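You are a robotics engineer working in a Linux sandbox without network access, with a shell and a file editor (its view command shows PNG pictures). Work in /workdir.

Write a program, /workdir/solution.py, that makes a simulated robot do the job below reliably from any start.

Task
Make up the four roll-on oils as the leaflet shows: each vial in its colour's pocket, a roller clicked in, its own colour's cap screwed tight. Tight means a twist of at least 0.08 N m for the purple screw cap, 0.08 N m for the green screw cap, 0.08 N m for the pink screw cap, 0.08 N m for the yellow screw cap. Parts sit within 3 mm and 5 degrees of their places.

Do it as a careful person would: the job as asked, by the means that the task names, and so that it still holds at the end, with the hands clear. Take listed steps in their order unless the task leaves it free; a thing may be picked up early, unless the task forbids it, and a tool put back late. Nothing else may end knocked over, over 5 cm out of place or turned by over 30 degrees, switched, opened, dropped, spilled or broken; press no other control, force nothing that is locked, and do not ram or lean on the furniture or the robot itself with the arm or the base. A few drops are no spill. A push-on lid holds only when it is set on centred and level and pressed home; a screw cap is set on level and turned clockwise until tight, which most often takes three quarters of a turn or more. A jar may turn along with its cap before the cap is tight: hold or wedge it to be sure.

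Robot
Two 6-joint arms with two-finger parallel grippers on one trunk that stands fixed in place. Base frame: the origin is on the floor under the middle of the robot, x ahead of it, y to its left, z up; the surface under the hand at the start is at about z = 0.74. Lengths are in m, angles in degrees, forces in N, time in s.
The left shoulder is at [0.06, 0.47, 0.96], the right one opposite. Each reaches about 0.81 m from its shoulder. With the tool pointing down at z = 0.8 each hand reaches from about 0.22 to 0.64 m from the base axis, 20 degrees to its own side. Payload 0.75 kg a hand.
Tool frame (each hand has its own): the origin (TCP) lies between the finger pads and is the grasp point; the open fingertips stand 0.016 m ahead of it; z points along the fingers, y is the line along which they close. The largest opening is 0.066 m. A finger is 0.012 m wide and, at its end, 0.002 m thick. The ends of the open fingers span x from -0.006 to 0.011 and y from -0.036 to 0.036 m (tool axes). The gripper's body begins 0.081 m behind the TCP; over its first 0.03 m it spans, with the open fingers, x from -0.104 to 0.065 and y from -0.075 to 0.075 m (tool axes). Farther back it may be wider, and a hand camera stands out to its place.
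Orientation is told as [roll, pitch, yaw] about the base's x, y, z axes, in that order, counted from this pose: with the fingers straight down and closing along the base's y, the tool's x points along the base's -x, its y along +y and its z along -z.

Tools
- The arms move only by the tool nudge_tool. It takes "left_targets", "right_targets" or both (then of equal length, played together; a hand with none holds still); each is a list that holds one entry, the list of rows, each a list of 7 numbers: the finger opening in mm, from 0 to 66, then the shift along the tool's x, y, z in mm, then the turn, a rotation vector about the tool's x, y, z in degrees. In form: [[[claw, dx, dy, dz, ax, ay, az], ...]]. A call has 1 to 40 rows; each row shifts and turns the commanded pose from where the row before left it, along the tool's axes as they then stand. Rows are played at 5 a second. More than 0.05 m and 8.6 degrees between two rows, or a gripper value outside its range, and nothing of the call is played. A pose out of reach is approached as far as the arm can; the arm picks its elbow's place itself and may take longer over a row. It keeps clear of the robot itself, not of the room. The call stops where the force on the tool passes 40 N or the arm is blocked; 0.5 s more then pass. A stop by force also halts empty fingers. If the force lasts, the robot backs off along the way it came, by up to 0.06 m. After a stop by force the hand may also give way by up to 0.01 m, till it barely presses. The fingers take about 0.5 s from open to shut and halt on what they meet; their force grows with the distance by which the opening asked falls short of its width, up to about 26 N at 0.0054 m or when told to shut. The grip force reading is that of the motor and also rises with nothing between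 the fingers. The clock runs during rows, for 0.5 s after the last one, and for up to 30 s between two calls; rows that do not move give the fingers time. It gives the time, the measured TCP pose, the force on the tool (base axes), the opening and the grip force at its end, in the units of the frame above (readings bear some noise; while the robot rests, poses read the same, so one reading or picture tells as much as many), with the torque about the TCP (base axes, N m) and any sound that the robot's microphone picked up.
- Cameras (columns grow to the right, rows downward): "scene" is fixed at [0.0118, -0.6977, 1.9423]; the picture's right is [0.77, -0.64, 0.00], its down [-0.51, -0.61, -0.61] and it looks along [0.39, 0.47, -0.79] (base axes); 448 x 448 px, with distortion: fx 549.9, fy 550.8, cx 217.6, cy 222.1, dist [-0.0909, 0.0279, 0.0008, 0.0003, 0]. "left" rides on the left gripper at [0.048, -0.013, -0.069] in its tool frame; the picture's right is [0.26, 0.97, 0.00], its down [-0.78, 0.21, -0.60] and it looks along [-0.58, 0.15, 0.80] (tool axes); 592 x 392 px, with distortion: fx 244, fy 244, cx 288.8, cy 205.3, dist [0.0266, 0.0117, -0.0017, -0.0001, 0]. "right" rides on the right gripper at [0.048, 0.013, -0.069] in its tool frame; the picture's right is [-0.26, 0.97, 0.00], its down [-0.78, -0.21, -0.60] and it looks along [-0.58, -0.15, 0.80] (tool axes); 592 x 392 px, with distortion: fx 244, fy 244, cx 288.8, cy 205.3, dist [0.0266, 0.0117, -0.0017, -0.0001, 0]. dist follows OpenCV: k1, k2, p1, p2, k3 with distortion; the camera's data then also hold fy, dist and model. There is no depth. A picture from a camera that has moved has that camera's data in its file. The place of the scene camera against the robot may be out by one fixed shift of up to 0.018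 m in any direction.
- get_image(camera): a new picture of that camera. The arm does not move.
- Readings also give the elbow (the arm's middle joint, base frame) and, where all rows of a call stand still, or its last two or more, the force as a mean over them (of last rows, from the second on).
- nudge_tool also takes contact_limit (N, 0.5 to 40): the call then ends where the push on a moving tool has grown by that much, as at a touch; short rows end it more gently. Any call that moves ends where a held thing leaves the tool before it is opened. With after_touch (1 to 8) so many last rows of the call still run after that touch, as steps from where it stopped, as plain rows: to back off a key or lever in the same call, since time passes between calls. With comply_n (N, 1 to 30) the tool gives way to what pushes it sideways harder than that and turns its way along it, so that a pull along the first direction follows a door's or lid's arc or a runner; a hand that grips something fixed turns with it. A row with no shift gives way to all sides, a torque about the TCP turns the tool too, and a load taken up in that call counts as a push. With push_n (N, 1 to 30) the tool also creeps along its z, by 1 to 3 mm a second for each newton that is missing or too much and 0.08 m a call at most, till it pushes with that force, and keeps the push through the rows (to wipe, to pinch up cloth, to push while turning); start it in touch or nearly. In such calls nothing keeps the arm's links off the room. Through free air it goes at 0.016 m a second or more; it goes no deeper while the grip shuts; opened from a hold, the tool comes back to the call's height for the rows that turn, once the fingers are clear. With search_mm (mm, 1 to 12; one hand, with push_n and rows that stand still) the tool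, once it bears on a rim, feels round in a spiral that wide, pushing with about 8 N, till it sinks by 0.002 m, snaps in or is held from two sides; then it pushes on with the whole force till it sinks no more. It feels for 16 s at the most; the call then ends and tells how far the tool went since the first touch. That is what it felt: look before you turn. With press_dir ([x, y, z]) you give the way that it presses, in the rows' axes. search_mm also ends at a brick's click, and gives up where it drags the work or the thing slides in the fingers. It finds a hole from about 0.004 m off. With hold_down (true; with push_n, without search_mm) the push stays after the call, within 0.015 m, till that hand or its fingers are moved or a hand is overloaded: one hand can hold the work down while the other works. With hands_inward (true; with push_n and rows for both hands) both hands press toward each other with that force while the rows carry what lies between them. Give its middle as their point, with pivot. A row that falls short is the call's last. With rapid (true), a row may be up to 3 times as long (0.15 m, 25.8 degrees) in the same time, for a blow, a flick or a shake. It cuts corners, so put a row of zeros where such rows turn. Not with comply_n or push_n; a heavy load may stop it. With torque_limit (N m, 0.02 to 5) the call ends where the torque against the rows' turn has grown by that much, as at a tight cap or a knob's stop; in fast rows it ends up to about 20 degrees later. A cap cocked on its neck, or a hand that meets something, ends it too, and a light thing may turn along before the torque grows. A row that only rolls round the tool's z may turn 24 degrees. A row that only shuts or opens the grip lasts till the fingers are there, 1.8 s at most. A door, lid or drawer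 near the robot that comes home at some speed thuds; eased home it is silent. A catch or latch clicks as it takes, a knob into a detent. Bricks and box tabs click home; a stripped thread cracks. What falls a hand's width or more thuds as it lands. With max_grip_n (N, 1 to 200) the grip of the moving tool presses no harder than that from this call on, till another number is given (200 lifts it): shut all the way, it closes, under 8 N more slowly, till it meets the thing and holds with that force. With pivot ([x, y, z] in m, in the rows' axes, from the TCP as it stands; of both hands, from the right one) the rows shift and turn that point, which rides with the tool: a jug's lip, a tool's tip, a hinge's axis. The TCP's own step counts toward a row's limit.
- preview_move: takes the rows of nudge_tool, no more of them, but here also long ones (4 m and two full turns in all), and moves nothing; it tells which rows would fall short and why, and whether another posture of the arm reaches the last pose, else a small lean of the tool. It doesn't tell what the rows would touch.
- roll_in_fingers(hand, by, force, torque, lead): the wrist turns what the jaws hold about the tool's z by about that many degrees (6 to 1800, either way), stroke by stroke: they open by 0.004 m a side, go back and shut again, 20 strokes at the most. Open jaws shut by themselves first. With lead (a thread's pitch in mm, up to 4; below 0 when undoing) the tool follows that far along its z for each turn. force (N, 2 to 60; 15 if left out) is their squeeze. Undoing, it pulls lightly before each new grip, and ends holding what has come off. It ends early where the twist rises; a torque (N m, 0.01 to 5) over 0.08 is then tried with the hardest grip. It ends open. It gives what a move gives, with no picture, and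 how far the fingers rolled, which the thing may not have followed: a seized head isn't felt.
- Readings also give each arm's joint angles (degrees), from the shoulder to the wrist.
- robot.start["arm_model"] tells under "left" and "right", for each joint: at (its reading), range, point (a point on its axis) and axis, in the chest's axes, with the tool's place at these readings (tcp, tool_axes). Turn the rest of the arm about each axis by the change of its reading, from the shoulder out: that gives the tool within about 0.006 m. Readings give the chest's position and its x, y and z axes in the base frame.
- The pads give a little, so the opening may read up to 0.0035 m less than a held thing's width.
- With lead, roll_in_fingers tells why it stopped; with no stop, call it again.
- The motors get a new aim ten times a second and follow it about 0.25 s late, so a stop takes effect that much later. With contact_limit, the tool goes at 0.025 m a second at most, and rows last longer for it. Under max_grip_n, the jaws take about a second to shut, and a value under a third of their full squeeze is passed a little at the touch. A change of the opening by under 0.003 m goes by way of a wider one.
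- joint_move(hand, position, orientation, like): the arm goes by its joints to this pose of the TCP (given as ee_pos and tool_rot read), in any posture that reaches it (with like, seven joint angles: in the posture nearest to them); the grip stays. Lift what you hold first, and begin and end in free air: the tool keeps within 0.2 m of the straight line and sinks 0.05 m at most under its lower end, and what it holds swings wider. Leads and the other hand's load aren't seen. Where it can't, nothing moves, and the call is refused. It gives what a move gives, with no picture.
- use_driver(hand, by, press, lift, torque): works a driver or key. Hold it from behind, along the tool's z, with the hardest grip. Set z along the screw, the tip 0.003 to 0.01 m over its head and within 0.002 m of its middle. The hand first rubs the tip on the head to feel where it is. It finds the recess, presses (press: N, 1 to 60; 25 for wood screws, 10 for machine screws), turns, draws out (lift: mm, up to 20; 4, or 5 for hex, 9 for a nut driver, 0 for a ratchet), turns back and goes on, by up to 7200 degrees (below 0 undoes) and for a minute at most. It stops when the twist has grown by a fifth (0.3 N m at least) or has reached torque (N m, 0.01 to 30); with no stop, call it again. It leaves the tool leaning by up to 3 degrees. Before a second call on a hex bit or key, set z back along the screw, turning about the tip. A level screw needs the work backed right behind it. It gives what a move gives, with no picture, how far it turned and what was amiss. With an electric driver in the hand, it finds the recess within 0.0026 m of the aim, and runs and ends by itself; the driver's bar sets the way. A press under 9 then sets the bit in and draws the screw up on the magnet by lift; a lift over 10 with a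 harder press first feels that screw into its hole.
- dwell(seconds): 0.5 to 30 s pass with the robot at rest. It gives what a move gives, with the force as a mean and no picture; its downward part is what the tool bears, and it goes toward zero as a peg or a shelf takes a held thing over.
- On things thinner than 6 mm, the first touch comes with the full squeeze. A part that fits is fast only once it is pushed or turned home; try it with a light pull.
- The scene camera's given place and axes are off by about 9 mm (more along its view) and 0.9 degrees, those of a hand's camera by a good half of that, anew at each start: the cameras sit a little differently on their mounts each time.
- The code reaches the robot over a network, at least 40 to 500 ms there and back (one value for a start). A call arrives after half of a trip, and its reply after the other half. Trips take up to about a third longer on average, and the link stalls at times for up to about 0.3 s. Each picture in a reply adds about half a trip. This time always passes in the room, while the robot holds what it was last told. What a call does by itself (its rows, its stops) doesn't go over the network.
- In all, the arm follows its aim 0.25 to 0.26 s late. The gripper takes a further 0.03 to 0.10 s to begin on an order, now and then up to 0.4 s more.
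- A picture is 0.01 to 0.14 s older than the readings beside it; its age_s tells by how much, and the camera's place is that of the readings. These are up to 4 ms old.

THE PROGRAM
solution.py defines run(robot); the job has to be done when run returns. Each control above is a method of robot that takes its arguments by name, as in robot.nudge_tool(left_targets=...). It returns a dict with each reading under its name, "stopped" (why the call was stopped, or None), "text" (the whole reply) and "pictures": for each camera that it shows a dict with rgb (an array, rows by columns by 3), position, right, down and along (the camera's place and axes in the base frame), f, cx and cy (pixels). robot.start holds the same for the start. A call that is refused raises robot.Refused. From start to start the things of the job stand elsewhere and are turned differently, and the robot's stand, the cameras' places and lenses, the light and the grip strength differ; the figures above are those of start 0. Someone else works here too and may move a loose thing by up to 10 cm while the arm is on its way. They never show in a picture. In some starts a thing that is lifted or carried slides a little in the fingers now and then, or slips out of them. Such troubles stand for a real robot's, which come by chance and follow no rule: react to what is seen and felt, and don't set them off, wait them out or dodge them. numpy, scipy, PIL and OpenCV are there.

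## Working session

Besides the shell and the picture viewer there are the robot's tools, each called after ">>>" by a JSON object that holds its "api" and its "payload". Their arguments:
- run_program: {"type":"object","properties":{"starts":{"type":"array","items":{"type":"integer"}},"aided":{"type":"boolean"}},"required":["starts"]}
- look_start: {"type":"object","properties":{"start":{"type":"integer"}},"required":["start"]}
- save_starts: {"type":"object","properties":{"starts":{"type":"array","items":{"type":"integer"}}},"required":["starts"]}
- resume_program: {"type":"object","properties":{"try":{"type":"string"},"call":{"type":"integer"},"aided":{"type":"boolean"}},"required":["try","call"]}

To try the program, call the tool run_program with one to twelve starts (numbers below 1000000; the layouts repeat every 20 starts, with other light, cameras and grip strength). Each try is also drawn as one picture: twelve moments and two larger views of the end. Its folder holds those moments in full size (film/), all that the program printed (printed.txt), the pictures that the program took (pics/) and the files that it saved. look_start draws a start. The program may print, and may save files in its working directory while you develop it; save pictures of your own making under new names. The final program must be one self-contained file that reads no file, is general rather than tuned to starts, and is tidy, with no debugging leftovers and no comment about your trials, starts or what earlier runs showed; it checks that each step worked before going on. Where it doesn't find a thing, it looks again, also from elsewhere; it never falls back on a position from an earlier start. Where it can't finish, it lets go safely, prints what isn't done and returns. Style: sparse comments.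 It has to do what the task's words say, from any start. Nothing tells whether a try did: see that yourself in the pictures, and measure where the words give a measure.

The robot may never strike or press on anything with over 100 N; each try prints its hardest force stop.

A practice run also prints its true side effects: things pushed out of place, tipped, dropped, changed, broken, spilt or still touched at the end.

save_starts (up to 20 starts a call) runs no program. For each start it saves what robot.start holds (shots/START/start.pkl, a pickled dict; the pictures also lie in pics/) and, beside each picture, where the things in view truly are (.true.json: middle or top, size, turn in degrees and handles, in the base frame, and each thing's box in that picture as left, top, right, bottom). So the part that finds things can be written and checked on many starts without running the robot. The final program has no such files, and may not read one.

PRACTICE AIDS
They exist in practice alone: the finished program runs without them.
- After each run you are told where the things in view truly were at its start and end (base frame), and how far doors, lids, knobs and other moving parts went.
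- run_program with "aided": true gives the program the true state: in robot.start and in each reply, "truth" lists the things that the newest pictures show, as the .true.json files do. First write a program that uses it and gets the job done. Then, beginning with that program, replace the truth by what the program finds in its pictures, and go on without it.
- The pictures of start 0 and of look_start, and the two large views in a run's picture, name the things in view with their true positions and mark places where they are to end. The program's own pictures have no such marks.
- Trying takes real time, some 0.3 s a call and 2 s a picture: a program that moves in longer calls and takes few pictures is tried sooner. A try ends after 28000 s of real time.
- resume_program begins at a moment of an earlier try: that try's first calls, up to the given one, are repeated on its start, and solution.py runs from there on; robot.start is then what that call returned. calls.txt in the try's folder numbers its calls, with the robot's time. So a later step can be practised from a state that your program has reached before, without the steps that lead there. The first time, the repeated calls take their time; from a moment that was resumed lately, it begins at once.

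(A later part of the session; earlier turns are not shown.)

```bash
cd /workdir; cd dev; python3 ends.py '038*'; python3 jumps.py '038*'; cd ..; grep -h -c RETRY runs/038*/notes.txt; grep -e TROUBLE -e RETRY -e SLID -e MOVED -e STOPPED runs/038*/notes.txt | cut -c1-220
```

```text
start1000 pu d0.9 y-1 t0 r39 c40|gr d0.8 y-1 t0 r39 c40|pi d0.4 y-2 t0 r39 c40|ye d0.2 y-1 t0 r39 c40 {'snap': 4} T 0 R 0
start1005 pu d0.3 y-1 t0 r39 c40|gr d0.7 y-1 t0 r39 c40|pi d0.7 y-1 t0 r39 c40|ye d0.9 y-1 t0 r39 c40 {'snap': 4} T 1 R 0
start1017 pu d0.7 y-1 t0 r39 c40|gr d0.6 y-2 t0 r39 c40|pi d0.3 y-1 t0 r39 c40|ye d0.3 y-2 t0 r39 c40 {'snap': 4} T 0 R 0
start1023 pu d0.2 y0 t0 r39 c40|gr d0.2 y-1 t0 r39 c40|pi d0.4 y-1 t0 r39 c40|ye d0.5 y0 t0 r39 c40 {'snap': 4} T 0 R 0
start1030 pu d0.6 y-2 t0 r39 c40|gr d0.3 y-2 t0 r39 c40|pi d1.2 y-2 t0 r39 c40|ye d1.1 y-1 t0 r39 c40 {'snap': 4} T 0 R 1
start1034 pu d0.5 y-2 t0 r39 c40|gr d1.3 y-1 t0 r39 c40|pi d0.7 y-2 t0 r39 c40|ye d1.0 y-2 t0 r39 c40 {'snap': 4} T 0 R 0
start1036 pu d0.4 y-1 t0 r39 c40|gr d0.3 y-1 t0 r39 c40|pi d0.8 y-1 t0 r39 c40|ye d0.8 y-1 t0 r39 c40 {'snap': 4} T 0 R 0
start1041 pu d0.8 y-2 t0 r39 c40|gr d0.7 y-2 t0 r39 c40|pi d0.2 y-2 t0 r39 c40|ye d0.4 y-2 t0 r39 c40 {'snap': 4} T 0 R 0
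start1051 pu d0.7 y-2 t0 r39 c40|gr d0.4 y0 t0 r39 c40|pi d0.2 y-1 t0 r39 c40|ye d1.0 y0 t0 r39 c40 {'snap': 4} T 2 R 0
start1052 pu d0.5 y0 t0 r39 c40|gr d1.0 y-1 t0 r39 c40|pi d0.4 y-1 t0 r39 c40|ye d0.9 y-1 t0 r39 c40 {'snap': 4} T 1 R 0
start1058 pu d0.8 y-1 t0 r39 c40|gr d0.4 y-2 t0 r39 c40|pi d0.2 y-2 t0 r39 c40|ye d1.0 y-2 t0 r39 c40 {'snap': 4} T 0 R 0
start45 pu d0.6 y-2 t0 r39 c40|gr d0.4 y-1 t0 r39 c40|pi d0.7 y-2 t0 r39 c40|ye d1.1 y-2 t0 r39 c40 {'snap': 4} T 0 R 0
== 038_start1000 628
  297 in hand purple screw cap [-6.7  5.6  0.3] tilt 0 0
  297 in hand roller1 [-6.2  4.7  0.3] tilt 0 0
  298 in hand purple screw cap [-0.9  8.3 -0.2] tilt 0 0
  298 in hand roller1 [-2.   9.  -0.1] tilt 0 0
  299 in hand purple screw cap [4.7 6.8 0.1] tilt 0 1
  299 in hand roller1 [ 4.5  7.  -0.9] tilt 0 1
  300 in hand purple screw cap [ 8.6  1.2 -0.4] tilt 1 1
  300 in hand roller1 [ 8.6  1.5 -0.4] tilt 1 1
  301 in hand purple screw cap [ 7.5 -4.4 -0. ] tilt 1 1
  301 in hand roller1 [ 7.7 -4.1 -0. ] tilt 1 1
  302 in hand purple screw cap [ 1.7 -8.5  0.1] tilt 1 1
  302 in hand roller1 [ 1.9 -8.5 -0.9] tilt 1 1
  314 in hand purple screw cap [-6.5  4.9 -0.1] tilt 0 0
  314 in hand roller1 [-6.7  4.7 -0.1] tilt 0 0
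  315 in hand purple screw cap [-0.7  9.4  0.1] tilt 0 0
  315 in hand roller1 [-0.9  9.4  0.1] tilt 0 0
  316 in hand purple screw cap [4.9 6.7 0.5] tilt 0 0
  316 in hand roller1 [ 4.8  6.9 -0.5] tilt 0 0
  317 in hand purple screw cap [ 8.7  0.7 -0.2] tilt 0 0
  317 in hand roller1 [ 8.7  0.9 -0.2] tilt 0 0
  397 in hand roller3 [-8.6  3.7 -0.1] tilt 0 0
  397 in hand yellow screw cap [-8.3  4.  -0.1] tilt 0 0
  398 in hand roller3 [-3.2  9.6 -0. ] tilt 0 1
  398 in hand yellow screw cap [-2.8  9.7 -0. ] tilt 0 1
  399 in hand roller3 [ 4.6  9.1 -1.1] tilt 1 1
  399 in hand yellow screw cap [ 4.8  8.8 -0.1] tilt 1 1
  400 in hand roller3 [ 8.7  3.2 -0. ] tilt 1 1
  400 in hand yellow screw cap [ 8.7  2.9 -0. ] tilt 1 1
  401 in hand roller3 [ 9.  -4.5  0. ] tilt 1 1
  401 in hand yellow screw cap [ 8.8 -4.8  0. ] tilt 1 1
  402 in hand roller3 [ 3.6 -8.9 -0.2] tilt 1 1
  402 in hand yellow screw cap [ 3.3 -8.9 -0.2] tilt 1 1
  411 in hand roller3 [-8.   4.1  0. ] tilt 1 1
  411 in hand yellow screw cap [-7.8  4.3  0. ] tilt 1 0
  412 in hand roller3 [-3.2  9.  -0.9] tilt 1 1
  412 in hand yellow screw cap [-3.   8.9  0.1] tilt 0 1
  413 in hand roller3 [4.6 9.2 0.1] tilt 1 1
  413 in hand yellow screw cap [4.7 9.1 0.1] tilt 1 1
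  414 in hand roller3 [ 8.7  3.1 -0.8] tilt 1 1
  414 in hand yellow screw cap [8.7 2.9 0.2] tilt 1 1
  415 in hand roller3 [ 9.3 -4.1 -0.1] tilt 1 1
  415 in hand yellow screw cap [ 9.2 -4.2 -0.1] tilt 1 1
  416 in hand roller3 [ 3.1 -8.9 -0.2] tilt 1 1
  416 in hand yellow screw cap [ 3.  -9.  -0.2] tilt 1 1
  425 in hand roller3 [-7.8  5.3  0. ] tilt 0 0
  425 in hand yellow screw cap [-8.3  4.6 -0. ] tilt 0 0
  481 in hand roller0 [-8.6  3.9 -0. ] tilt 1 1
  481 in hand pink screw cap [-7.8  4.9 -0. ] tilt 1 1
  483 in hand roller0 [-1.9  9.4 -0.1] tilt 1 1
  483 in hand pink screw cap [-1.6  9.5 -0.1] tilt 1 0
  484 in hand roller0 [ 5.3  8.1 -0.1] tilt 1 0
  484 in hand pink screw cap [ 5.5  7.9 -0.1] tilt 0 0
  485 in hand roller0 [ 9.4  2.1 -1. ] tilt 0 0
  485 in hand pink screw cap [9.4 1.9 0. ] tilt 0 0
  486 in hand roller0 [ 7.6 -4.2 -0.3] tilt 0 0
  486 in hand pink screw cap [ 7.4 -4.4 -0.3] tilt 0 0
  487 in hand roller0 [ 3.2 -9.2 -0.6] tilt 0 0
  487 in hand pink screw cap [ 3.  -9.2  0.4] tilt 0 0
  497 in hand roller0 [-8.7  4.1 -0.1] tilt 1 1
  497 in hand pink screw cap [-8.6  4.2 -0.1] tilt 1 0
  498 in hand roller0 [-2.2  9.3  0. ] tilt 1 0
  498 in hand pink screw cap [-2.   9.3  0. ] tilt 0 0
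  499 in hand roller0 [ 5.2  8.4 -0.8] tilt 0 0
  499 in hand pink screw cap [5.3 8.2 0.2] tilt 0 0
  500 in hand roller0 [ 8.1  2.3 -0.1] tilt 0 0
  500 in hand pink screw cap [ 8.2  2.1 -0.1] tilt 0 0
  501 in hand roller0 [ 8.5 -4.2 -0.7] tilt 0 0
  501 in hand pink screw cap [ 8.4 -4.3  0.3] tilt 0 0
  502 in hand roller0 [ 3.2 -8.9 -0.2] tilt 0 0
  502 in hand pink screw cap [ 3.  -8.9 -0.2] tilt 0 1
  514 in hand roller0 [-8.2  4.6 -0.1] tilt 0 0
  514 in hand pink screw cap [-8.1  4.7  0.9] tilt 0 0
  515 in hand roller0 [-2.7  9.3 -0.1] tilt 0 0
  515 in hand pink screw cap [-2.6  9.3 -0.1] tilt 0 0
  564 in hand green screw cap [-7.4  4.7  0. ] tilt 0 0
  564 in hand roller2 [-7.6  4.5  0. ] tilt 0 0
  565 in hand green screw cap [-1.2  8.7 -0.1] tilt 0 0
  565 in hand roller2 [-1.6  8.7 -0.1] tilt 0 0
  566 in hand green screw cap [ 3.9  7.9 -0.1] tilt 0 0
  566 in hand roller2 [ 3.6  8.1 -0.1] tilt 0 0
  567 in hand green screw cap [ 9.   2.3 -0.1] tilt 0 0
  567 in hand roller2 [ 9.   2.6 -1.1] tilt 0 0
  568 in hand green screw cap [ 8.  -5.  -0.2] tilt 0 0
  568 in hand roller2 [ 8.1 -4.8 -0.2] tilt 0 0
  569 in hand green screw cap [ 2.4 -8.7  0.3] tilt 0 0
  569 in hand roller2 [ 2.6 -8.6  0.3] tilt 0 0
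  581 in hand green screw cap [-7.   5.8  0. ] tilt 0 0
  581 in hand roller2 [-7.2  5.7  0. ] tilt 0 1
  582 in hand green screw cap [-1.6  8.3  0. ] tilt 0 0
  582 in hand roller2 [-1.8  8.2  0. ] tilt 1 1
  583 in hand green screw cap [ 4.7  7.3 -0.1] tilt 0 0
  583 in hand roller2 [ 4.6  7.4 -1.1] tilt 1 1
  584 in hand green screw cap [ 8.2  2.8 -0. ] tilt 0 0
  584 in hand roller2 [ 8.2  3.  -0. ] tilt 1 0
  585 in hand green screw cap [ 8.1 -4.7 -0.1] tilt 0 0
  585 in hand roller2 [ 8.2 -4.6 -1.1] tilt 0 0
== 038_start1005 631
  272 nudge_tool pink screw cap [ 536 -468  763] -> [ 565 -479  763] yaw -90.0 -89.0 tilt 0  hand dist [837, 182] [837, 64]
== 038_start1017 649
  84 nudge_tool mint oil vial [332 -51 794] -> [332 -52 788] yaw -146.0 -146.0 tilt 0 held hand dist [9, 341] [9, 341]
  324 in hand roller1 [-4.7  1.8 -0.1] tilt 1 1
  324 in hand pink screw cap [-3.6  2.3 -0.2] tilt 1 1
  325 in hand roller1 [-3.2  4.8 -0.1] tilt 1 1
  325 in hand pink screw cap [-2.8  5.  -0.1] tilt 1 1
  326 in hand roller1 [ 1.3  5.2 -0.2] tilt 1 2
  326 in hand pink screw cap [ 1.7  5.2 -0.2] tilt 1 2
  327 in hand roller1 [ 4.8  2.7 -1.2] tilt 2 2
  327 in hand pink screw cap [ 4.9  2.3 -0.2] tilt 2 2
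  328 in hand roller1 [ 4.7 -1.9 -0.1] tilt 2 2
  328 in hand pink screw cap [ 4.6 -2.2  0.9] tilt 2 2
  329 in hand roller1 [ 3.3 -4.9 -0.1] tilt 2 2
  329 in hand pink screw cap [ 3.1 -5.1 -0.1] tilt 2 2
  339 in hand roller1 [-4.6  1.6  0.3] tilt 1 1
  339 in hand pink screw cap [-4.5  1.9  0.3] tilt 1 1
  340 in hand roller1 [-1.8  5.5 -0.1] tilt 1 2
  340 in hand pink screw cap [-2.5  4.5 -0.1] tilt 1 2
  341 in hand roller1 [ 1.1  4.5 -0.6] tilt 2 2
  341 in hand pink screw cap [2.1 5.5 0.5] tilt 2 2
  342 in hand roller1 [ 4.8  2.3 -0.9] tilt 2 2
  342 in hand pink screw cap [ 5.   2.1 -0.9] tilt 2 2
  343 in hand roller1 [ 5.5 -1.5 -0.2] tilt 2 1
  343 in hand pink screw cap [ 5.4 -1.7  0.8] tilt 2 1
  420 in hand purple screw cap [-4.9  2.8  0.9] tilt 1 1
  420 in hand roller3 [-5.1  2.4 -0.1] tilt 1 1
  421 in hand purple screw cap [-2.2  5.7 -0. ] tilt 1 1
  421 in hand roller3 [-2.6  5.5 -1. ] tilt 1 1
  422 in hand purple screw cap [3.3 4.7 0.1] tilt 1 1
  422 in hand roller3 [2.9 4.8 0.1] tilt 1 1
  423 in hand purple screw cap [ 4.1  1.6 -0.2] tilt 1 1
  423 in hand roller3 [ 4.9  2.  -0.1] tilt 1 1
  424 in hand purple screw cap [ 6.2 -1.9 -0.2] tilt 1 1
  424 in hand roller3 [ 5.2 -1.6 -0.3] tilt 1 1
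  425 in hand purple screw cap [ 1.6 -5.6 -0.1] tilt 1 1
  425 in hand roller3 [ 1.9 -5.4 -1.1] tilt 1 1
  436 in hand purple screw cap [-4.1  2.9 -0.4] tilt 1 1
  436 in hand roller3 [-4.2  2.6 -1.4] tilt 1 1
  437 in hand purple screw cap [-2.3  5.6  0.7] tilt 1 1
  437 in hand roller3 [-2.5  5.4  0.7] tilt 1 1
  438 in hand purple screw cap [3.3 4.7 0.1] tilt 1 1
  438 in hand roller3 [ 3.1  4.8 -0.9] tilt 1 1
  439 in hand purple screw cap [5.1 1.6 0. ] tilt 1 1
  439 in hand roller3 [5.  1.8 0. ] tilt 1 1
  440 in hand purple screw cap [ 4.5 -2.5  0.3] tilt 1 1
  440 in hand roller3 [ 4.6 -2.3 -0.7] tilt 1 1
  441 in hand purple screw cap [ 2.3 -4.7 -0.2] tilt 1 0
  441 in hand roller3 [ 2.4 -4.6 -0.2] tilt 1 0
  509 in hand roller0 [-5.8  1.9 -0.4] tilt 1 1
  509 in hand yellow screw cap [-5.6  2.2 -0.4] tilt 1 1
  510 in hand roller0 [-2.   4.2 -0.3] tilt 1 2
  510 in hand yellow screw cap [-1.6  4.4 -0.3] tilt 1 2
  511 in hand roller0 [ 1.4  5.7 -1.2] tilt 2 2
  511 in hand yellow screw cap [ 1.2  4.7 -0.3] tilt 2 2
  512 in hand roller0 [ 4.4  2.2 -0.2] tilt 2 3
  512 in hand yellow screw cap [ 4.1  2.6 -0.2] tilt 2 3
  513 in hand roller0 [ 5.  -1.  -0.2] tilt 3 2
  513 in hand yellow screw cap [ 5.9 -1.   0.9] tilt 3 2
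  514 in hand roller0 [ 2.1 -4.7 -0.2] tilt 2 1
  514 in hand yellow screw cap [ 1.9 -4.9 -0.2] tilt 2 1
  523 in hand roller0 [-5.3  1.4  0. ] tilt 0 1
  523 in hand yellow screw cap [-5.2  1.6  0. ] tilt 0 1
  524 in hand roller0 [-2.2  5.1 -1.2] tilt 1 1
  524 in hand yellow screw cap [-1.9  5.2 -0.2] tilt 1 1
  525 in hand roller0 [ 1.7  5.  -0.1] tilt 1 1
  525 in hand yellow screw cap [ 1.9  4.9 -0.1] tilt 1 1
  526 in hand roller0 [4.6 2.5 0. ] tilt 1 1
  526 in hand yellow screw cap [ 3.7  2.1 -0.1] tilt 1 1
  527 in hand roller0 [ 5.  -1.5 -0.3] tilt 1 1
  527 in hand yellow screw cap [ 5.9 -1.4 -0.2] tilt 1 1
  528 in hand roller0 [ 2.8 -4.2 -0.3] tilt 1 0
  528 in hand yellow screw cap [ 2.6 -4.3  0.7] tilt 1 0
  539 in hand roller0 [-4.3  1.4 -0.1] tilt 1 1
  539 in hand yellow screw cap [-4.2  1.5 -0.1] tilt 1 1
  540 in hand roller0 [-2.3  4.8 -0. ] tilt 1 2
  540 in hand yellow screw cap [-2.2  4.8 -0. ] tilt 1 1
  591 in hand green screw cap [-4.4  2.2 -0.2] tilt 1 1
  591 in hand roller2 [-4.5  1.8 -0.2] tilt 1 1
  592 in hand green screw cap [-2.3  5.8 -0.2] tilt 1 1
  592 in hand roller2 [-2.7  5.6 -0.2] tilt 1 1
  593 in hand green screw cap [ 2.6  4.2 -0.2] tilt 1 1
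  593 in hand roller2 [ 2.2  4.3 -1.2] tilt 1 1
  594 in hand green screw cap [ 4.9  2.3 -0.1] tilt 1 1
  594 in hand roller2 [ 4.7  2.6 -0.1] tilt 1 1
  595 in hand green screw cap [ 5.1 -1.5  0.5] tilt 1 1
  595 in hand roller2 [ 6.  -1.8 -0.4] tilt 1 1
  596 in hand green screw cap [ 2.5 -5.5 -0.1] tilt 1 0
  596 in hand roller2 [ 1.9 -4.7 -0.1] tilt 1 0
  605 in hand green screw cap [-4.7  1.8  0. ] tilt 0 1
  605 in hand roller2 [-4.8  1.6  0. ] tilt 0 1
  606 in hand green screw cap [-2.   5.  -0.1] tilt 1 1
  606 in hand roller2 [-2.3  4.9 -0.1] tilt 1 1
  607 in hand green screw cap [ 2.4  5.4 -0.3] tilt 1 1
  607 in hand roller2 [ 2.1  5.4 -0.3] tilt 1 1
  608 in hand green screw cap [5.1 1.7 0.8] tilt 1 1
  608 in hand roller2 [ 5.1  2.  -1.2] tilt 1 1
  609 in hand green screw cap [ 4.8 -2.4 -0.1] tilt 1 1
  609 in hand roller2 [ 4.8 -2.2 -0.1] tilt 1 0
  610 in hand green screw cap [ 2.1 -4.9 -0.1] tilt 1 0
  610 in hand roller2 [ 2.2 -4.8 -0.1] tilt 0 0
== 038_start1023 618
  299 in hand roller1 [-4.6  6.9 -1. ] tilt 1 1
  299 in hand pink screw cap [-4.2  6.8 -0. ] tilt 1 1
  300 in hand roller1 [ 0.6  8.9 -0. ] tilt 1 1
  300 in hand pink screw cap [ 0.8  8.6 -0. ] tilt 1 1
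  301 in hand roller1 [ 6.3  5.  -0.2] tilt 1 2
  301 in hand pink screw cap [6.2 4.7 0.8] tilt 1 2
  302 in hand roller1 [ 8.8 -0.5 -0. ] tilt 2 2
  302 in hand pink screw cap [ 8.6 -0.6 -0. ] tilt 2 2
  303 in hand roller1 [ 5.8 -5.5 -0.1] tilt 2 2
  303 in hand pink screw cap [ 5.  -6.3 -0. ] tilt 2 2
  304 in hand roller1 [-0.8 -9.1 -1.1] tilt 2 1
  304 in hand pink screw cap [-0.3 -8.  -0.2] tilt 2 1
  316 in hand roller1 [-4.5  6.5 -0.2] tilt 2 2
  316 in hand pink screw cap [-4.3  6.5 -0.2] tilt 2 2
  317 in hand roller1 [ 0.9  8.1 -0.2] tilt 2 2
  317 in hand pink screw cap [ 0.1  7.7 -0.3] tilt 2 2
  318 in hand roller1 [ 6.   5.2 -1.1] tilt 2 3
  318 in hand pink screw cap [ 6.9  5.1 -0. ] tilt 2 3
  319 in hand roller1 [ 7.9  0.  -0.1] tilt 3 3
  319 in hand pink screw cap [ 7.7 -0.1 -0.1] tilt 3 3
  320 in hand roller1 [ 5.9 -6.8 -0.1] tilt 3 3
  320 in hand pink screw cap [ 5.8 -6.8  0.9] tilt 3 3
  321 in hand roller1 [-0.5 -7.4 -0.2] tilt 3 2
  321 in hand pink screw cap [-0.6 -7.3 -0.2] tilt 3 2
  388 in hand purple screw cap [-3.7  5.9 -0.1] tilt 1 1
  388 in hand roller3 [-4.   6.  -0.1] tilt 1 1
  389 in hand purple screw cap [ 1.   7.7 -0.4] tilt 1 2
  389 in hand roller3 [ 0.9  8.  -0.4] tilt 1 2
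  390 in hand purple screw cap [5.9 3.9 0.9] tilt 2 2
  390 in hand roller3 [ 6.7  3.5 -0.1] tilt 2 2
  391 in hand purple screw cap [ 7.7 -1.4 -0.2] tilt 2 2
  391 in hand roller3 [ 7.1 -0.6 -0.2] tilt 2 2
  392 in hand purple screw cap [ 3.9 -6.  -0.1] tilt 2 2
  392 in hand roller3 [ 4.2 -6.  -0.1] tilt 2 2
  393 in hand purple screw cap [-1.5 -7.1 -0.5] tilt 2 2
  393 in hand roller3 [-0.4 -7.2 -0.5] tilt 2 2
  406 in hand purple screw cap [-2.9  6.1 -0.3] tilt 1 1
  406 in hand roller3 [-3.1  6.2 -0.3] tilt 1 1
  407 in hand purple screw cap [ 1.8  6.8 -0.1] tilt 1 2
  407 in hand roller3 [ 1.7  7.  -0.1] tilt 1 2
  408 in hand purple screw cap [ 5.4  3.5 -0.2] tilt 2 2
  408 in hand roller3 [ 5.5  3.8 -0.2] tilt 2 2
  409 in hand purple screw cap [ 7.4 -1.3  0.2] tilt 2 2
  409 in hand roller3 [ 7.7 -1.2 -0.8] tilt 2 2
  410 in hand purple screw cap [ 4.2 -6.6  0.8] tilt 2 2
  410 in hand roller3 [ 4.3 -6.7 -0.2] tilt 2 2
  411 in hand purple screw cap [-1.  -6.  -0.3] tilt 2 1
  411 in hand roller3 [-0.9 -6.1 -0.3] tilt 2 1
  470 nudge_tool yellow screw cap [ 255 -110  840] -> [ 252 -112  834] yaw -43.0 -55.0 tilt 0 held hand dist [472, 12] [472, 11]
  478 in hand roller0 [-5.2  6.2  0.1] tilt 1 1
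  478 in hand yellow screw cap [-4.8  6.2  0.1] tilt 1 1
  479 in hand roller0 [-0.5  9.  -1.2] tilt 1 2
  479 in hand yellow screw cap [-0.3  8.7 -0.2] tilt 1 2
  480 in hand roller0 [ 7.1  6.  -0.2] tilt 2 2
  480 in hand yellow screw cap [ 6.1  6.2 -0.2] tilt 2 2
  481 in hand roller0 [ 8.2 -0.1 -0.2] tilt 2 2
  481 in hand yellow screw cap [ 8.8 -0.8 -0.1] tilt 2 2
  482 in hand roller0 [ 7.  -6.6 -0.3] tilt 2 2
  482 in hand yellow screw cap [ 6.7 -6.6 -0.3] tilt 2 2
< truncated lines 273-288 >
... 2 2
  512 in hand roller0 [ 0.8  8.7 -0.1] tilt 2 2
  512 in hand yellow screw cap [ 0.8  8.6 -0.1] tilt 2 2
  561 in hand green screw cap [-4.4  5.7 -0.4] tilt 1 2
  561 in hand roller2 [-4.7  5.7 -0.4] tilt 1 2
  562 in hand green screw cap [ 1.1  7.6 -0.2] tilt 2 2
  562 in hand roller2 [ 0.8  8.9 -0.2] tilt 2 2
  563 in hand green screw cap [ 5.9  5.6 -0.1] tilt 2 2
  563 in hand roller2 [ 7.   4.3 -1.1] tilt 2 2
  564 in hand green screw cap [ 7.6 -1.  -0.2] tilt 2 2
  564 in hand roller2 [ 7.  -0.2 -0.2] tilt 2 2
  565 in hand green screw cap [ 4.6 -6.8  1.2] tilt 2 2
  565 in hand roller2 [ 6.3 -6.7  0.2] tilt 2 2
  566 in hand green screw cap [ 0.1 -7.4 -0.4] tilt 2 1
  566 in hand roller2 [-1.1 -7.8 -0.4] tilt 2 1
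  577 in hand green screw cap [-3.8  5.9 -0.2] tilt 1 1
  577 in hand roller2 [-4.   6.  -0.3] tilt 1 1
  578 in hand green screw cap [ 0.8  7.7 -0.2] tilt 1 1
  578 in hand roller2 [ 0.7  7.9 -0.2] tilt 1 1
  579 in hand green screw cap [ 6.2  4.8 -0.1] tilt 1 1
  579 in hand roller2 [ 6.2  5.1 -0.1] tilt 1 1
  580 in hand green screw cap [ 7.3 -1.6  0.9] tilt 1 2
  580 in hand roller2 [ 7.5 -1.6 -1.1] tilt 1 2
  581 in hand green screw cap [ 4.8 -5.1 -0.5] tilt 2 1
  581 in hand roller2 [ 5.  -5.1 -0.5] tilt 2 1
  582 in hand green screw cap [-0.4 -7.9 -0.2] tilt 1 1
  582 in hand roller2 [-0.3 -8.  -0.2] tilt 1 1
  593 in hand green screw cap [-4.4  5.8 -0.4] tilt 1 1
  593 in hand roller2 [-4.6  5.9 -0.4] tilt 1 1
== 038_start1030 628
  514 in hand roller0 [-3.1 -0.9 -0.3] tilt 2 2
  587 in hand green screw cap [ 2.8 -1.2 -0.2] tilt 1 1
  587 in hand roller2 [ 2.8 -1.1 -0.2] tilt 1 1
== 038_start1034 641
  299 in hand purple screw cap [ 2.8 -2.8  0.3] tilt 1 0
  299 in hand roller3 [ 2.9 -2.8  0.3] tilt 0 0
  300 in hand purple screw cap [-0.4 -5.2 -0.7] tilt 0 0
  300 in hand roller3 [-0.2 -5.2 -0.7] tilt 0 0
  301 in hand purple screw cap [-2.  -3.2  0.7] tilt 0 1
  301 in hand roller3 [-1.9 -3.3 -0.3] tilt 0 1
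  302 in hand purple screw cap [-4.4 -0.4 -0.2] tilt 1 1
  302 in hand roller3 [-4.4 -0.5 -0.2] tilt 1 1
  303 in hand purple screw cap [-3.5  3.  -0.4] tilt 1 1
  303 in hand roller3 [-3.6  2.9 -0.4] tilt 1 1
  304 in hand purple screw cap [-0.3  4.7 -0.1] tilt 1 1
  304 in hand roller3 [-0.4  4.8 -0.1] tilt 1 1
  315 in hand purple screw cap [ 3.6 -3.  -0.4] tilt 1 1
  315 in hand roller3 [ 3.7 -2.9 -0.4] tilt 1 1
  316 in hand purple screw cap [-0.3 -4.4 -0.1] tilt 1 0
  316 in hand roller3 [-0.2 -4.4 -0.1] tilt 1 0
  317 in hand purple screw cap [-2.7 -3.   0.1] tilt 0 0
  317 in hand roller3 [-2.6 -3.1 -0.9] tilt 0 0
  318 in hand purple screw cap [-3.6 -0.7  0.7] tilt 0 0
  318 in hand roller3 [-3.7 -0.8 -0.3] tilt 0 0
  319 in hand purple screw cap [-4.1  3.  -0.2] tilt 0 0
  319 in hand roller3 [-4.2  2.9 -0.2] tilt 0 0
  320 in hand purple screw cap [-0.1  4.2 -0.1] tilt 0 1
  320 in hand roller3 [-0.1  4.2 -0.1] tilt 0 1
  388 in hand roller1 [ 3.8 -4.  -0.1] tilt 1 0
  388 in hand pink screw cap [ 3.7 -4.1 -0.1] tilt 1 0
  389 in hand roller1 [ 0.5 -4.1 -0.1] tilt 0 0
  389 in hand pink screw cap [ 0.3 -4.1 -0.1] tilt 0 0
  390 in hand roller1 [-2.4 -4.4 -1.2] tilt 0 1
  390 in hand pink screw cap [-2.5 -4.2 -0.2] tilt 0 1
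  391 in hand roller1 [-4.9 -0.3 -0.1] tilt 1 1
  391 in hand pink screw cap [-4.9 -0.1 -0.1] tilt 1 1
  392 in hand roller1 [-4.4  2.6 -0.1] tilt 1 1
  392 in hand pink screw cap [-4.3  2.7 -0.1] tilt 1 1
  393 in hand roller1 [-0.3  4.7 -0. ] tilt 1 1
  393 in hand pink screw cap [-0.1  4.7 -0. ] tilt 1 1
  404 in hand roller1 [ 3.6 -3.2  0.1] tilt 1 0
  404 in hand pink screw cap [ 4.1 -2.5  0.1] tilt 1 1
  405 in hand roller1 [ 1.4 -4.1  0. ] tilt 0 1
  405 in hand pink screw cap [ 0.7 -4.8  0. ] tilt 1 1
  406 in hand roller1 [-3.4 -4.1 -0.9] tilt 1 1
  406 in hand pink screw cap [-3.5 -4.1  0.1] tilt 1 1
  407 in hand roller1 [-4.  -1.2 -0.1] tilt 1 1
  407 in hand pink screw cap [-4.1 -0.1 -0.1] tilt 1 1
  408 in hand roller1 [-3.5  3.2 -0.1] tilt 1 1
  408 in hand pink screw cap [-3.4  2.3 -0.1] tilt 1 1
  409 in hand roller1 [-1.7  4.2 -1.2] tilt 1 1
  409 in hand pink screw cap [-1.6  4.2 -0.2] tilt 1 1
  480 in hand roller0 [ 4.2 -2.9  0. ] tilt 0 0
  480 in hand yellow screw cap [ 4. -3.  0.] tilt 0 0
  481 in hand roller0 [ 0.9 -4.5 -0.1] tilt 0 0
  481 in hand yellow screw cap [ 0.8 -4.4 -0.1] tilt 0 0
  482 in hand roller0 [-2.5 -3.8  0. ] tilt 0 0
  482 in hand yellow screw cap [-2.6 -3.7  0. ] tilt 0 1
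  483 in hand roller0 [-4.2 -2.  -1.1] tilt 0 1
  483 in hand yellow screw cap [-4.1 -1.9 -0.1] tilt 1 1
  484 in hand roller0 [-4.7  2.5 -0.1] tilt 1 1
  484 in hand yellow screw cap [-4.6  2.6 -0.1] tilt 1 1
  485 in hand roller0 [-1.7  5.4 -0.3] tilt 1 0
  485 in hand yellow screw cap [-1.6  5.4  0.7] tilt 1 1
  496 in hand roller0 [ 3.4 -2.8 -0.1] tilt 0 0
  496 in hand yellow screw cap [ 3.3 -2.8 -0.1] tilt 0 0
  497 in hand roller0 [ 0.8 -4.4 -0.1] tilt 0 0
  497 in hand yellow screw cap [ 0.7 -4.4 -0.1] tilt 0 0
  498 in hand roller0 [-2.5 -3.7 -0.1] tilt 0 1
  498 in hand yellow screw cap [-2.6 -3.7 -0.1] tilt 0 1
  499 in hand roller0 [-4.4 -1.  -1.1] tilt 1 1
  499 in hand yellow screw cap [-4.3 -0.9  0.9] tilt 1 1
  500 in hand roller0 [-4.   2.1 -0.4] tilt 1 1
  500 in hand yellow screw cap [-3.9  2.1 -0.4] tilt 1 1
  575 in hand green screw cap [ 3.6 -3.  -0. ] tilt 1 1
  575 in hand roller2 [ 3.7 -2.  -0. ] tilt 1 1
  576 in hand green screw cap [ 0.7 -4.8  0.2] tilt 1 1
  576 in hand roller2 [-0.2 -4.9  0.2] tilt 1 1
  577 in hand green screw cap [-3.5 -3.2 -0.1] tilt 1 0
  577 in hand roller2 [-2.4 -3.3 -1.1] tilt 1 1
  578 in hand green screw cap [-4.2 -0.7 -0.1] tilt 0 0
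  578 in hand roller2 [-4.2 -0.8 -0.1] tilt 1 1
  579 in hand green screw cap [-3.8  2.1 -0.3] tilt 0 0
  579 in hand roller2 [-3.9  2.  -0.3] tilt 1 0
  580 in hand green screw cap [-0.1  5.3 -0.2] tilt 0 0
  580 in hand roller2 [-1.2  5.2 -0.2] tilt 0 0
  592 in hand green screw cap [ 3.  -2.2 -0.1] tilt 1 0
  592 in hand roller2 [ 3.1 -2.2 -0.1] tilt 1 0
  593 in hand green screw cap [ 0.4 -5.4  0.1] tilt 0 0
  593 in hand roller2 [ 0.5 -5.5  0.1] tilt 0 0
  594 in hand green screw cap [-2.8 -3.  -0.1] tilt 0 0
  594 in hand roller2 [-2.7 -3.1 -1.1] tilt 0 0
  595 in hand green screw cap [-4.1 -1.   0.1] tilt 0 1
  595 in hand roller2 [-4.1 -1.1  0.1] tilt 0 1
  596 in hand green screw cap [-3.6  2.9  0.1] tilt 1 1
  596 in hand roller2 [-3.7  2.9  0.1] tilt 1 1
== 038_start1036 628
  309 in hand roller1 [-0.9  3.9 -0.1] tilt 1 1
  309 in hand pink screw cap [-0.6  3.7 -0.1] tilt 1 1
  310 in hand roller1 [ 1.5  4.5 -0. ] tilt 1 1
  310 in hand pink screw cap [ 1.5  4.2 -0. ] tilt 1 1
  311 in hand roller1 [ 3.9  1.3 -1.1] tilt 1 1
  311 in hand pink screw cap [ 3.6  1.1 -0.1] tilt 1 1
  312 in hand roller1 [ 4.4 -2.1 -0. ] tilt 1 1
  312 in hand pink screw cap [ 4.1 -2.1 -0. ] tilt 1 1
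  313 in hand roller1 [ 1.5 -3.5 -0.3] tilt 1 1
  313 in hand pink screw cap [ 1.2 -3.3 -0.3] tilt 1 1
  314 in hand roller1 [-1.2 -4.2 -0.2] tilt 1 0
  314 in hand pink screw cap [-1.2 -3.9 -0.2] tilt 1 0
  324 in hand roller1 [-1.8  3.5 -0. ] tilt 1 1
  324 in hand pink screw cap [-1.6  3.3 -0. ] tilt 1 1
  325 in hand roller1 [ 2.4  3.7 -0.5] tilt 1 1
  325 in hand pink screw cap [ 1.5  3.3 -0.6] tilt 1 1
  326 in hand roller1 [ 2.9  1.9 -0.2] tilt 1 1
  326 in hand pink screw cap [ 3.8  1.8 -0.1] tilt 1 1
  327 in hand roller1 [ 3.9 -1.9 -0.9] tilt 1 1
  327 in hand pink screw cap [ 3.6 -1.9  0.1] tilt 1 1
  328 in hand roller1 [ 2.1 -4.   0. ] tilt 1 0
  328 in hand pink screw cap [ 1.9 -3.9  0. ] tilt 1 1
  329 in hand roller1 [-1.8 -3.5 -0.4] tilt 0 0
  329 in hand pink screw cap [-1.8 -3.3  0.6] tilt 1 0
  337 in hand roller1 [-1.8  3.7 -0.3] tilt 0 0
  337 in hand pink screw cap [-1.8  3.5  0.7] tilt 0 0
  392 in hand roller3 [-1.1  3.   0.1] tilt 0 0
  393 in hand roller3 [1.5 3.  0.1] tilt 0 0
  394 in hand roller3 [ 3.1  1.2 -0.8] tilt 0 0
  395 in hand purple screw cap [ 3.  -1.4 -0.1] tilt 0 0
  395 in hand roller3 [ 3.3 -1.4 -0.1] tilt 0 0
  396 in hand purple screw cap [ 1.2 -3.   0.1] tilt 0 0
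  396 in hand roller3 [ 1.4 -3.2  0.1] tilt 0 0
  397 in hand purple screw cap [-1.5 -3.   0.1] tilt 0 0
  397 in hand roller3 [-1.5 -3.3 -0.9] tilt 0 0
  406 in hand roller3 [-0.5  3.7  0. ] tilt 1 1
  407 in hand purple screw cap [ 2.2  3.1 -0.8] tilt 1 1
  407 in hand roller3 [ 1.5  2.6 -0.8] tilt 1 0
  408 in hand purple screw cap [3.  0.7 0.1] tilt 1 0
  408 in hand roller3 [3.2 0.9 0.1] tilt 0 0
  409 in hand purple screw cap [ 2.7 -1.7  0.1] tilt 0 0
  409 in hand roller3 [ 2.9 -1.8 -0.9] tilt 0 0
  410 in hand purple screw cap [ 0.6 -3.4 -0.1] tilt 0 0
  410 in hand roller3 [ 0.8 -3.6 -0.1] tilt 0 0
  485 in hand roller0 [-1.7  3.6 -0.1] tilt 2 1
  485 in hand yellow screw cap [-1.6  4.3  1. ] tilt 2 1
  486 in hand roller0 [ 1.5  4.  -1. ] tilt 1 1
  486 in hand yellow screw cap [ 1.5  3.7 -0. ] tilt 1 1
  487 in hand roller0 [ 4.3  1.9 -0.1] tilt 1 0
  487 in hand yellow screw cap [ 4.1  1.7 -0.1] tilt 1 0
  488 in hand roller0 [ 4.8 -1.5 -0.2] tilt 0 0
  488 in hand yellow screw cap [ 4.6 -1.5 -0.2] tilt 0 0
  489 in hand roller0 [ 2.1 -3.9 -0.2] tilt 0 1
  489 in hand yellow screw cap [ 1.9 -3.7 -0.2] tilt 0 1
  490 in hand roller0 [-1.4 -4.4 -0.3] tilt 1 1
  490 in hand yellow screw cap [-1.4 -4.1  0.7] tilt 1 1
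  501 in hand roller0 [-1.8  4.1  0.2] tilt 1 1
  501 in hand yellow screw cap [-2.2  3.1  0.1] tilt 1 1
  502 in hand roller0 [ 1.8  4.2 -0.1] tilt 1 2
  502 in hand yellow screw cap [ 2.4  4.8 -0.1] tilt 1 1
  503 in hand roller0 [ 3.7  1.8 -0.9] tilt 2 1
  503 in hand yellow screw cap [3.5 1.7 0.1] tilt 1 1
  504 in hand roller0 [ 4.7 -2.  -0.2] tilt 1 1
  504 in hand yellow screw cap [ 4.6 -2.1 -0.2] tilt 1 1
  505 in hand roller0 [ 1.4 -4.2 -0.1] tilt 1 1
  505 in hand yellow screw cap [ 1.3 -4.1 -0.1] tilt 1 2
  506 in hand roller0 [-1.3 -4.  -1. ] tilt 1 1
  506 in hand yellow screw cap [-1.3 -3.8 -0. ] tilt 2 1
  516 in hand roller0 [-1.7  3.7 -0.1] tilt 1 1
  516 in hand yellow screw cap [-1.6  3.6 -0. ] tilt 1 1
  517 in hand roller0 [1.7 4.5 0.2] tilt 1 1
  517 in hand yellow screw cap [1.7 4.3 0.2] tilt 1 1
  564 in hand green screw cap [-1.6  3.6 -0. ] tilt 1 1
  564 in hand roller2 [-1.9  3.8 -0. ] tilt 1 1
  565 in hand green screw cap [ 1.3  3.1 -0.2] tilt 1 1
  565 in hand roller2 [ 2.3  3.6 -0.2] tilt 1 1
  566 in hand green screw cap [ 4.   1.3 -0.1] tilt 1 1
  566 in hand roller2 [ 3.2  1.4 -1.1] tilt 1 1
  567 in hand green screw cap [ 2.8 -1.4 -0.1] tilt 1 1
  567 in hand roller2 [ 3.1 -1.4 -0.1] tilt 1 1
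  568 in hand green screw cap [ 2.2 -3.8 -0.1] tilt 1 0
  568 in hand roller2 [ 2.4 -4.  -0.1] tilt 1 0
  569 in hand green screw cap [-1.9 -3.2 -0.3] tilt 0 0
  569 in hand roller2 [-1.9 -3.5 -0.3] tilt 0 0
  581 in hand green screw cap [-0.8  3.3  0.2] tilt 2 2
  581 in hand roller2 [-1.   3.5  0.2] tilt 2 2
  582 in hand green screw cap [ 1.2  3.6 -0. ] tilt 2 1
  582 in hand roller2 [ 1.2  3.9 -0. ] tilt 2 1
  583 in hand green screw cap [ 4.4  1.  -0.1] tilt 1 1
  583 in hand roller2 [ 4.6  1.1 -1.1] tilt 1 1
  584 in hand green screw cap [ 3.3 -1.9 -0.4] tilt 1 1
  584 in hand roller2 [ 3.5 -1.9 -0.4] tilt 1 1
  585 in hand green screw cap [ 1.2 -3.6  0.8] tilt 1 1
  585 in hand roller2 [ 1.3 -3.8 -0.2] tilt 1 1
  586 in hand green screw cap [-2.2 -2.7 -0.7] tilt 1 0
  586 in hand roller2 [-2.2 -2.9 -0.7] tilt 1 1
== 038_start1041 587
  18 nudge_tool slate filling block [589 -55 754] -> [ 573 -141  754] yaw -64.0 -65.0 tilt 0  hand dist [479, 185] [479, 119]
  19 get_image slate filling block [ 573 -141  754] -> [ 570 -151  754] yaw -65.0 -65.0 tilt 0  hand dist [545, 87] [545, 87]
  289 in hand roller1 [ 1.2 -3.   0.1] tilt 0 1
  289 in hand pink screw cap [ 1.1 -2.8  0. ] tilt 0 1
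  292 in hand roller1 [-2.7  0.7 -1.3] tilt 2 2
  293 in hand pink screw cap [-1.2  2.7  0.7] tilt 2 2
  453 in hand roller0 [-0.4 -3.  -0.2] tilt 1 2
  454 in hand yellow screw cap [-2.7 -1.3 -0. ] tilt 2 2
  455 in hand roller0 [-3.1  0.1 -1. ] tilt 2 2
  457 in hand roller0 [ 0.1  3.5 -0.3] tilt 1 1
  457 in hand yellow screw cap [ 1.   2.9 -0.3] tilt 1 1
  469 in hand roller0 [ 0.9 -2.9 -0.1] tilt 1 1
  470 in hand yellow screw cap [-1.3 -3.4 -0.1] tilt 1 2
  486 in hand roller0 [-1.  -3.  -0.5] tilt 1 1
  486 in hand yellow screw cap [-1.  -2.9 -0.5] tilt 1 1
  530 in hand green screw cap [ 1.4 -3.1 -0.2] tilt 1 1
  530 in hand roller2 [ 1.5 -3.2 -0.2] tilt 1 1
  533 in hand green screw cap [-3.   0.8 -0.3] tilt 1 1
  549 in hand green screw cap [-1.4  2.7 -0. ] tilt 1 1
  549 in hand roller2 [-1.5  2.8 -0. ] tilt 1 1
== 038_start1051 647
  81 in hand lemon oil vial [ 3.2  0.1 10. ] tilt 0 0
  284 nudge_tool purple screw cap [ 529 -419  763] -> [ 575 -381  763] yaw -82.0 -78.0 tilt 0  hand dist [787, 166] [787, 62]
== 038_start1052 654
  116 nudge_tool rose oil vial [ 315 -104  795] -> [ 314 -103  788] yaw -142.0 -142.0 tilt 0 held hand dist [12, 306] [12, 306]
  261 in hand roller0 [ 0.1 -0.2  0.4] tilt 0 4
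  263 nudge_tool roller0 [ 268 -141  827] -> [ 272 -137  827] yaw -47.0 -47.0 tilt 0 held hand dist [497, 16] [497, 15]
== 038_start1058 620
  18 nudge_tool slate filling block [575 -81 754] -> [621   4 754] yaw -90.0 -83.0 tilt 0  hand dist [495, 174] [495, 118]
== 038_start45 630
0
0
0
0
1
0
0
0
0
0
0
0
runs/038_start1005/notes.txt:  273 TROUBLE put_cap the cap is no longer where it was 
runs/038_start1017/notes.txt:  253   held 45 54 SLID [ 0.52  0.18  3.95 -0.2  -1.44  0.12] 0.0127 roller b[294, -77, 865]/-43/2
runs/038_start1017/notes.txt:  279   held 46 53 SLID [ 0.73 -0.01  2.21 -0.03 -1.04 -0.  ] 0.0127 
runs/038_start1023/notes.txt:  138   held 103 113 SLID [ 0.48 -0.07  2.95  0.03 -2.1  -0.14] 0.023 lavender[381, -8, 859]/-154/2
runs/038_start1023/notes.txt:  201   held 39 53 SLID [-0.22 -0.38  2.51 -0.22 -0.52 -0.17] 0.0138 roller b[608, -414, 786]/-90/0
runs/038_start1023/notes.txt:  203   held 39 51 SLID [ 0.44 -0.24  0.   -0.27  0.79 -0.02] 0.0138 mint oil[349, -66, 788]/-155/0 roller b[352, -61, 874]/-43/0
runs/038_start1030/notes.txt:  215 RETRY roller
runs/038_start1034/notes.txt:  108   held 75 108 SLID [ 0.56  0.19  3.14 -0.41 -0.64 -0.4 ] 0.023 rose oil[298, -73, 861]/-145/1
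runs/038_start1051/notes.txt:   82   held 92 109 SLID [ 3.59  0.28  9.04 -1.15 -0.55 -0.73] 0.0229 lemon oi[534, 205, 794]/-92/0
runs/038_start1051/notes.txt:   82 TROUBLE put_vial the vial has slid in the fingers lemon oi[534, 205, 794]/-92/0
runs/038_start1051/notes.txt:  158   held 87 107 SLID [ 0.71  0.11  4.15 -0.59 -1.38 -0.66] 0.023 lavender[391, -17, 861]/-153/2
runs/038_start1051/notes.txt:  285 TROUBLE put_cap the cap is no longer where it was 
runs/038_start1052/notes.txt:  189   held 47 52 SLID [ 0.77 -0.14  2.54  0.11 -0.1  -0.13] 0.0124 roller b[625, -416, 787]/-90/1
runs/038_start1052/notes.txt:  549 TROUBLE put_cap the cap does not sit in the fingers as it should green sc[372, -50, 883]/-55/1
```

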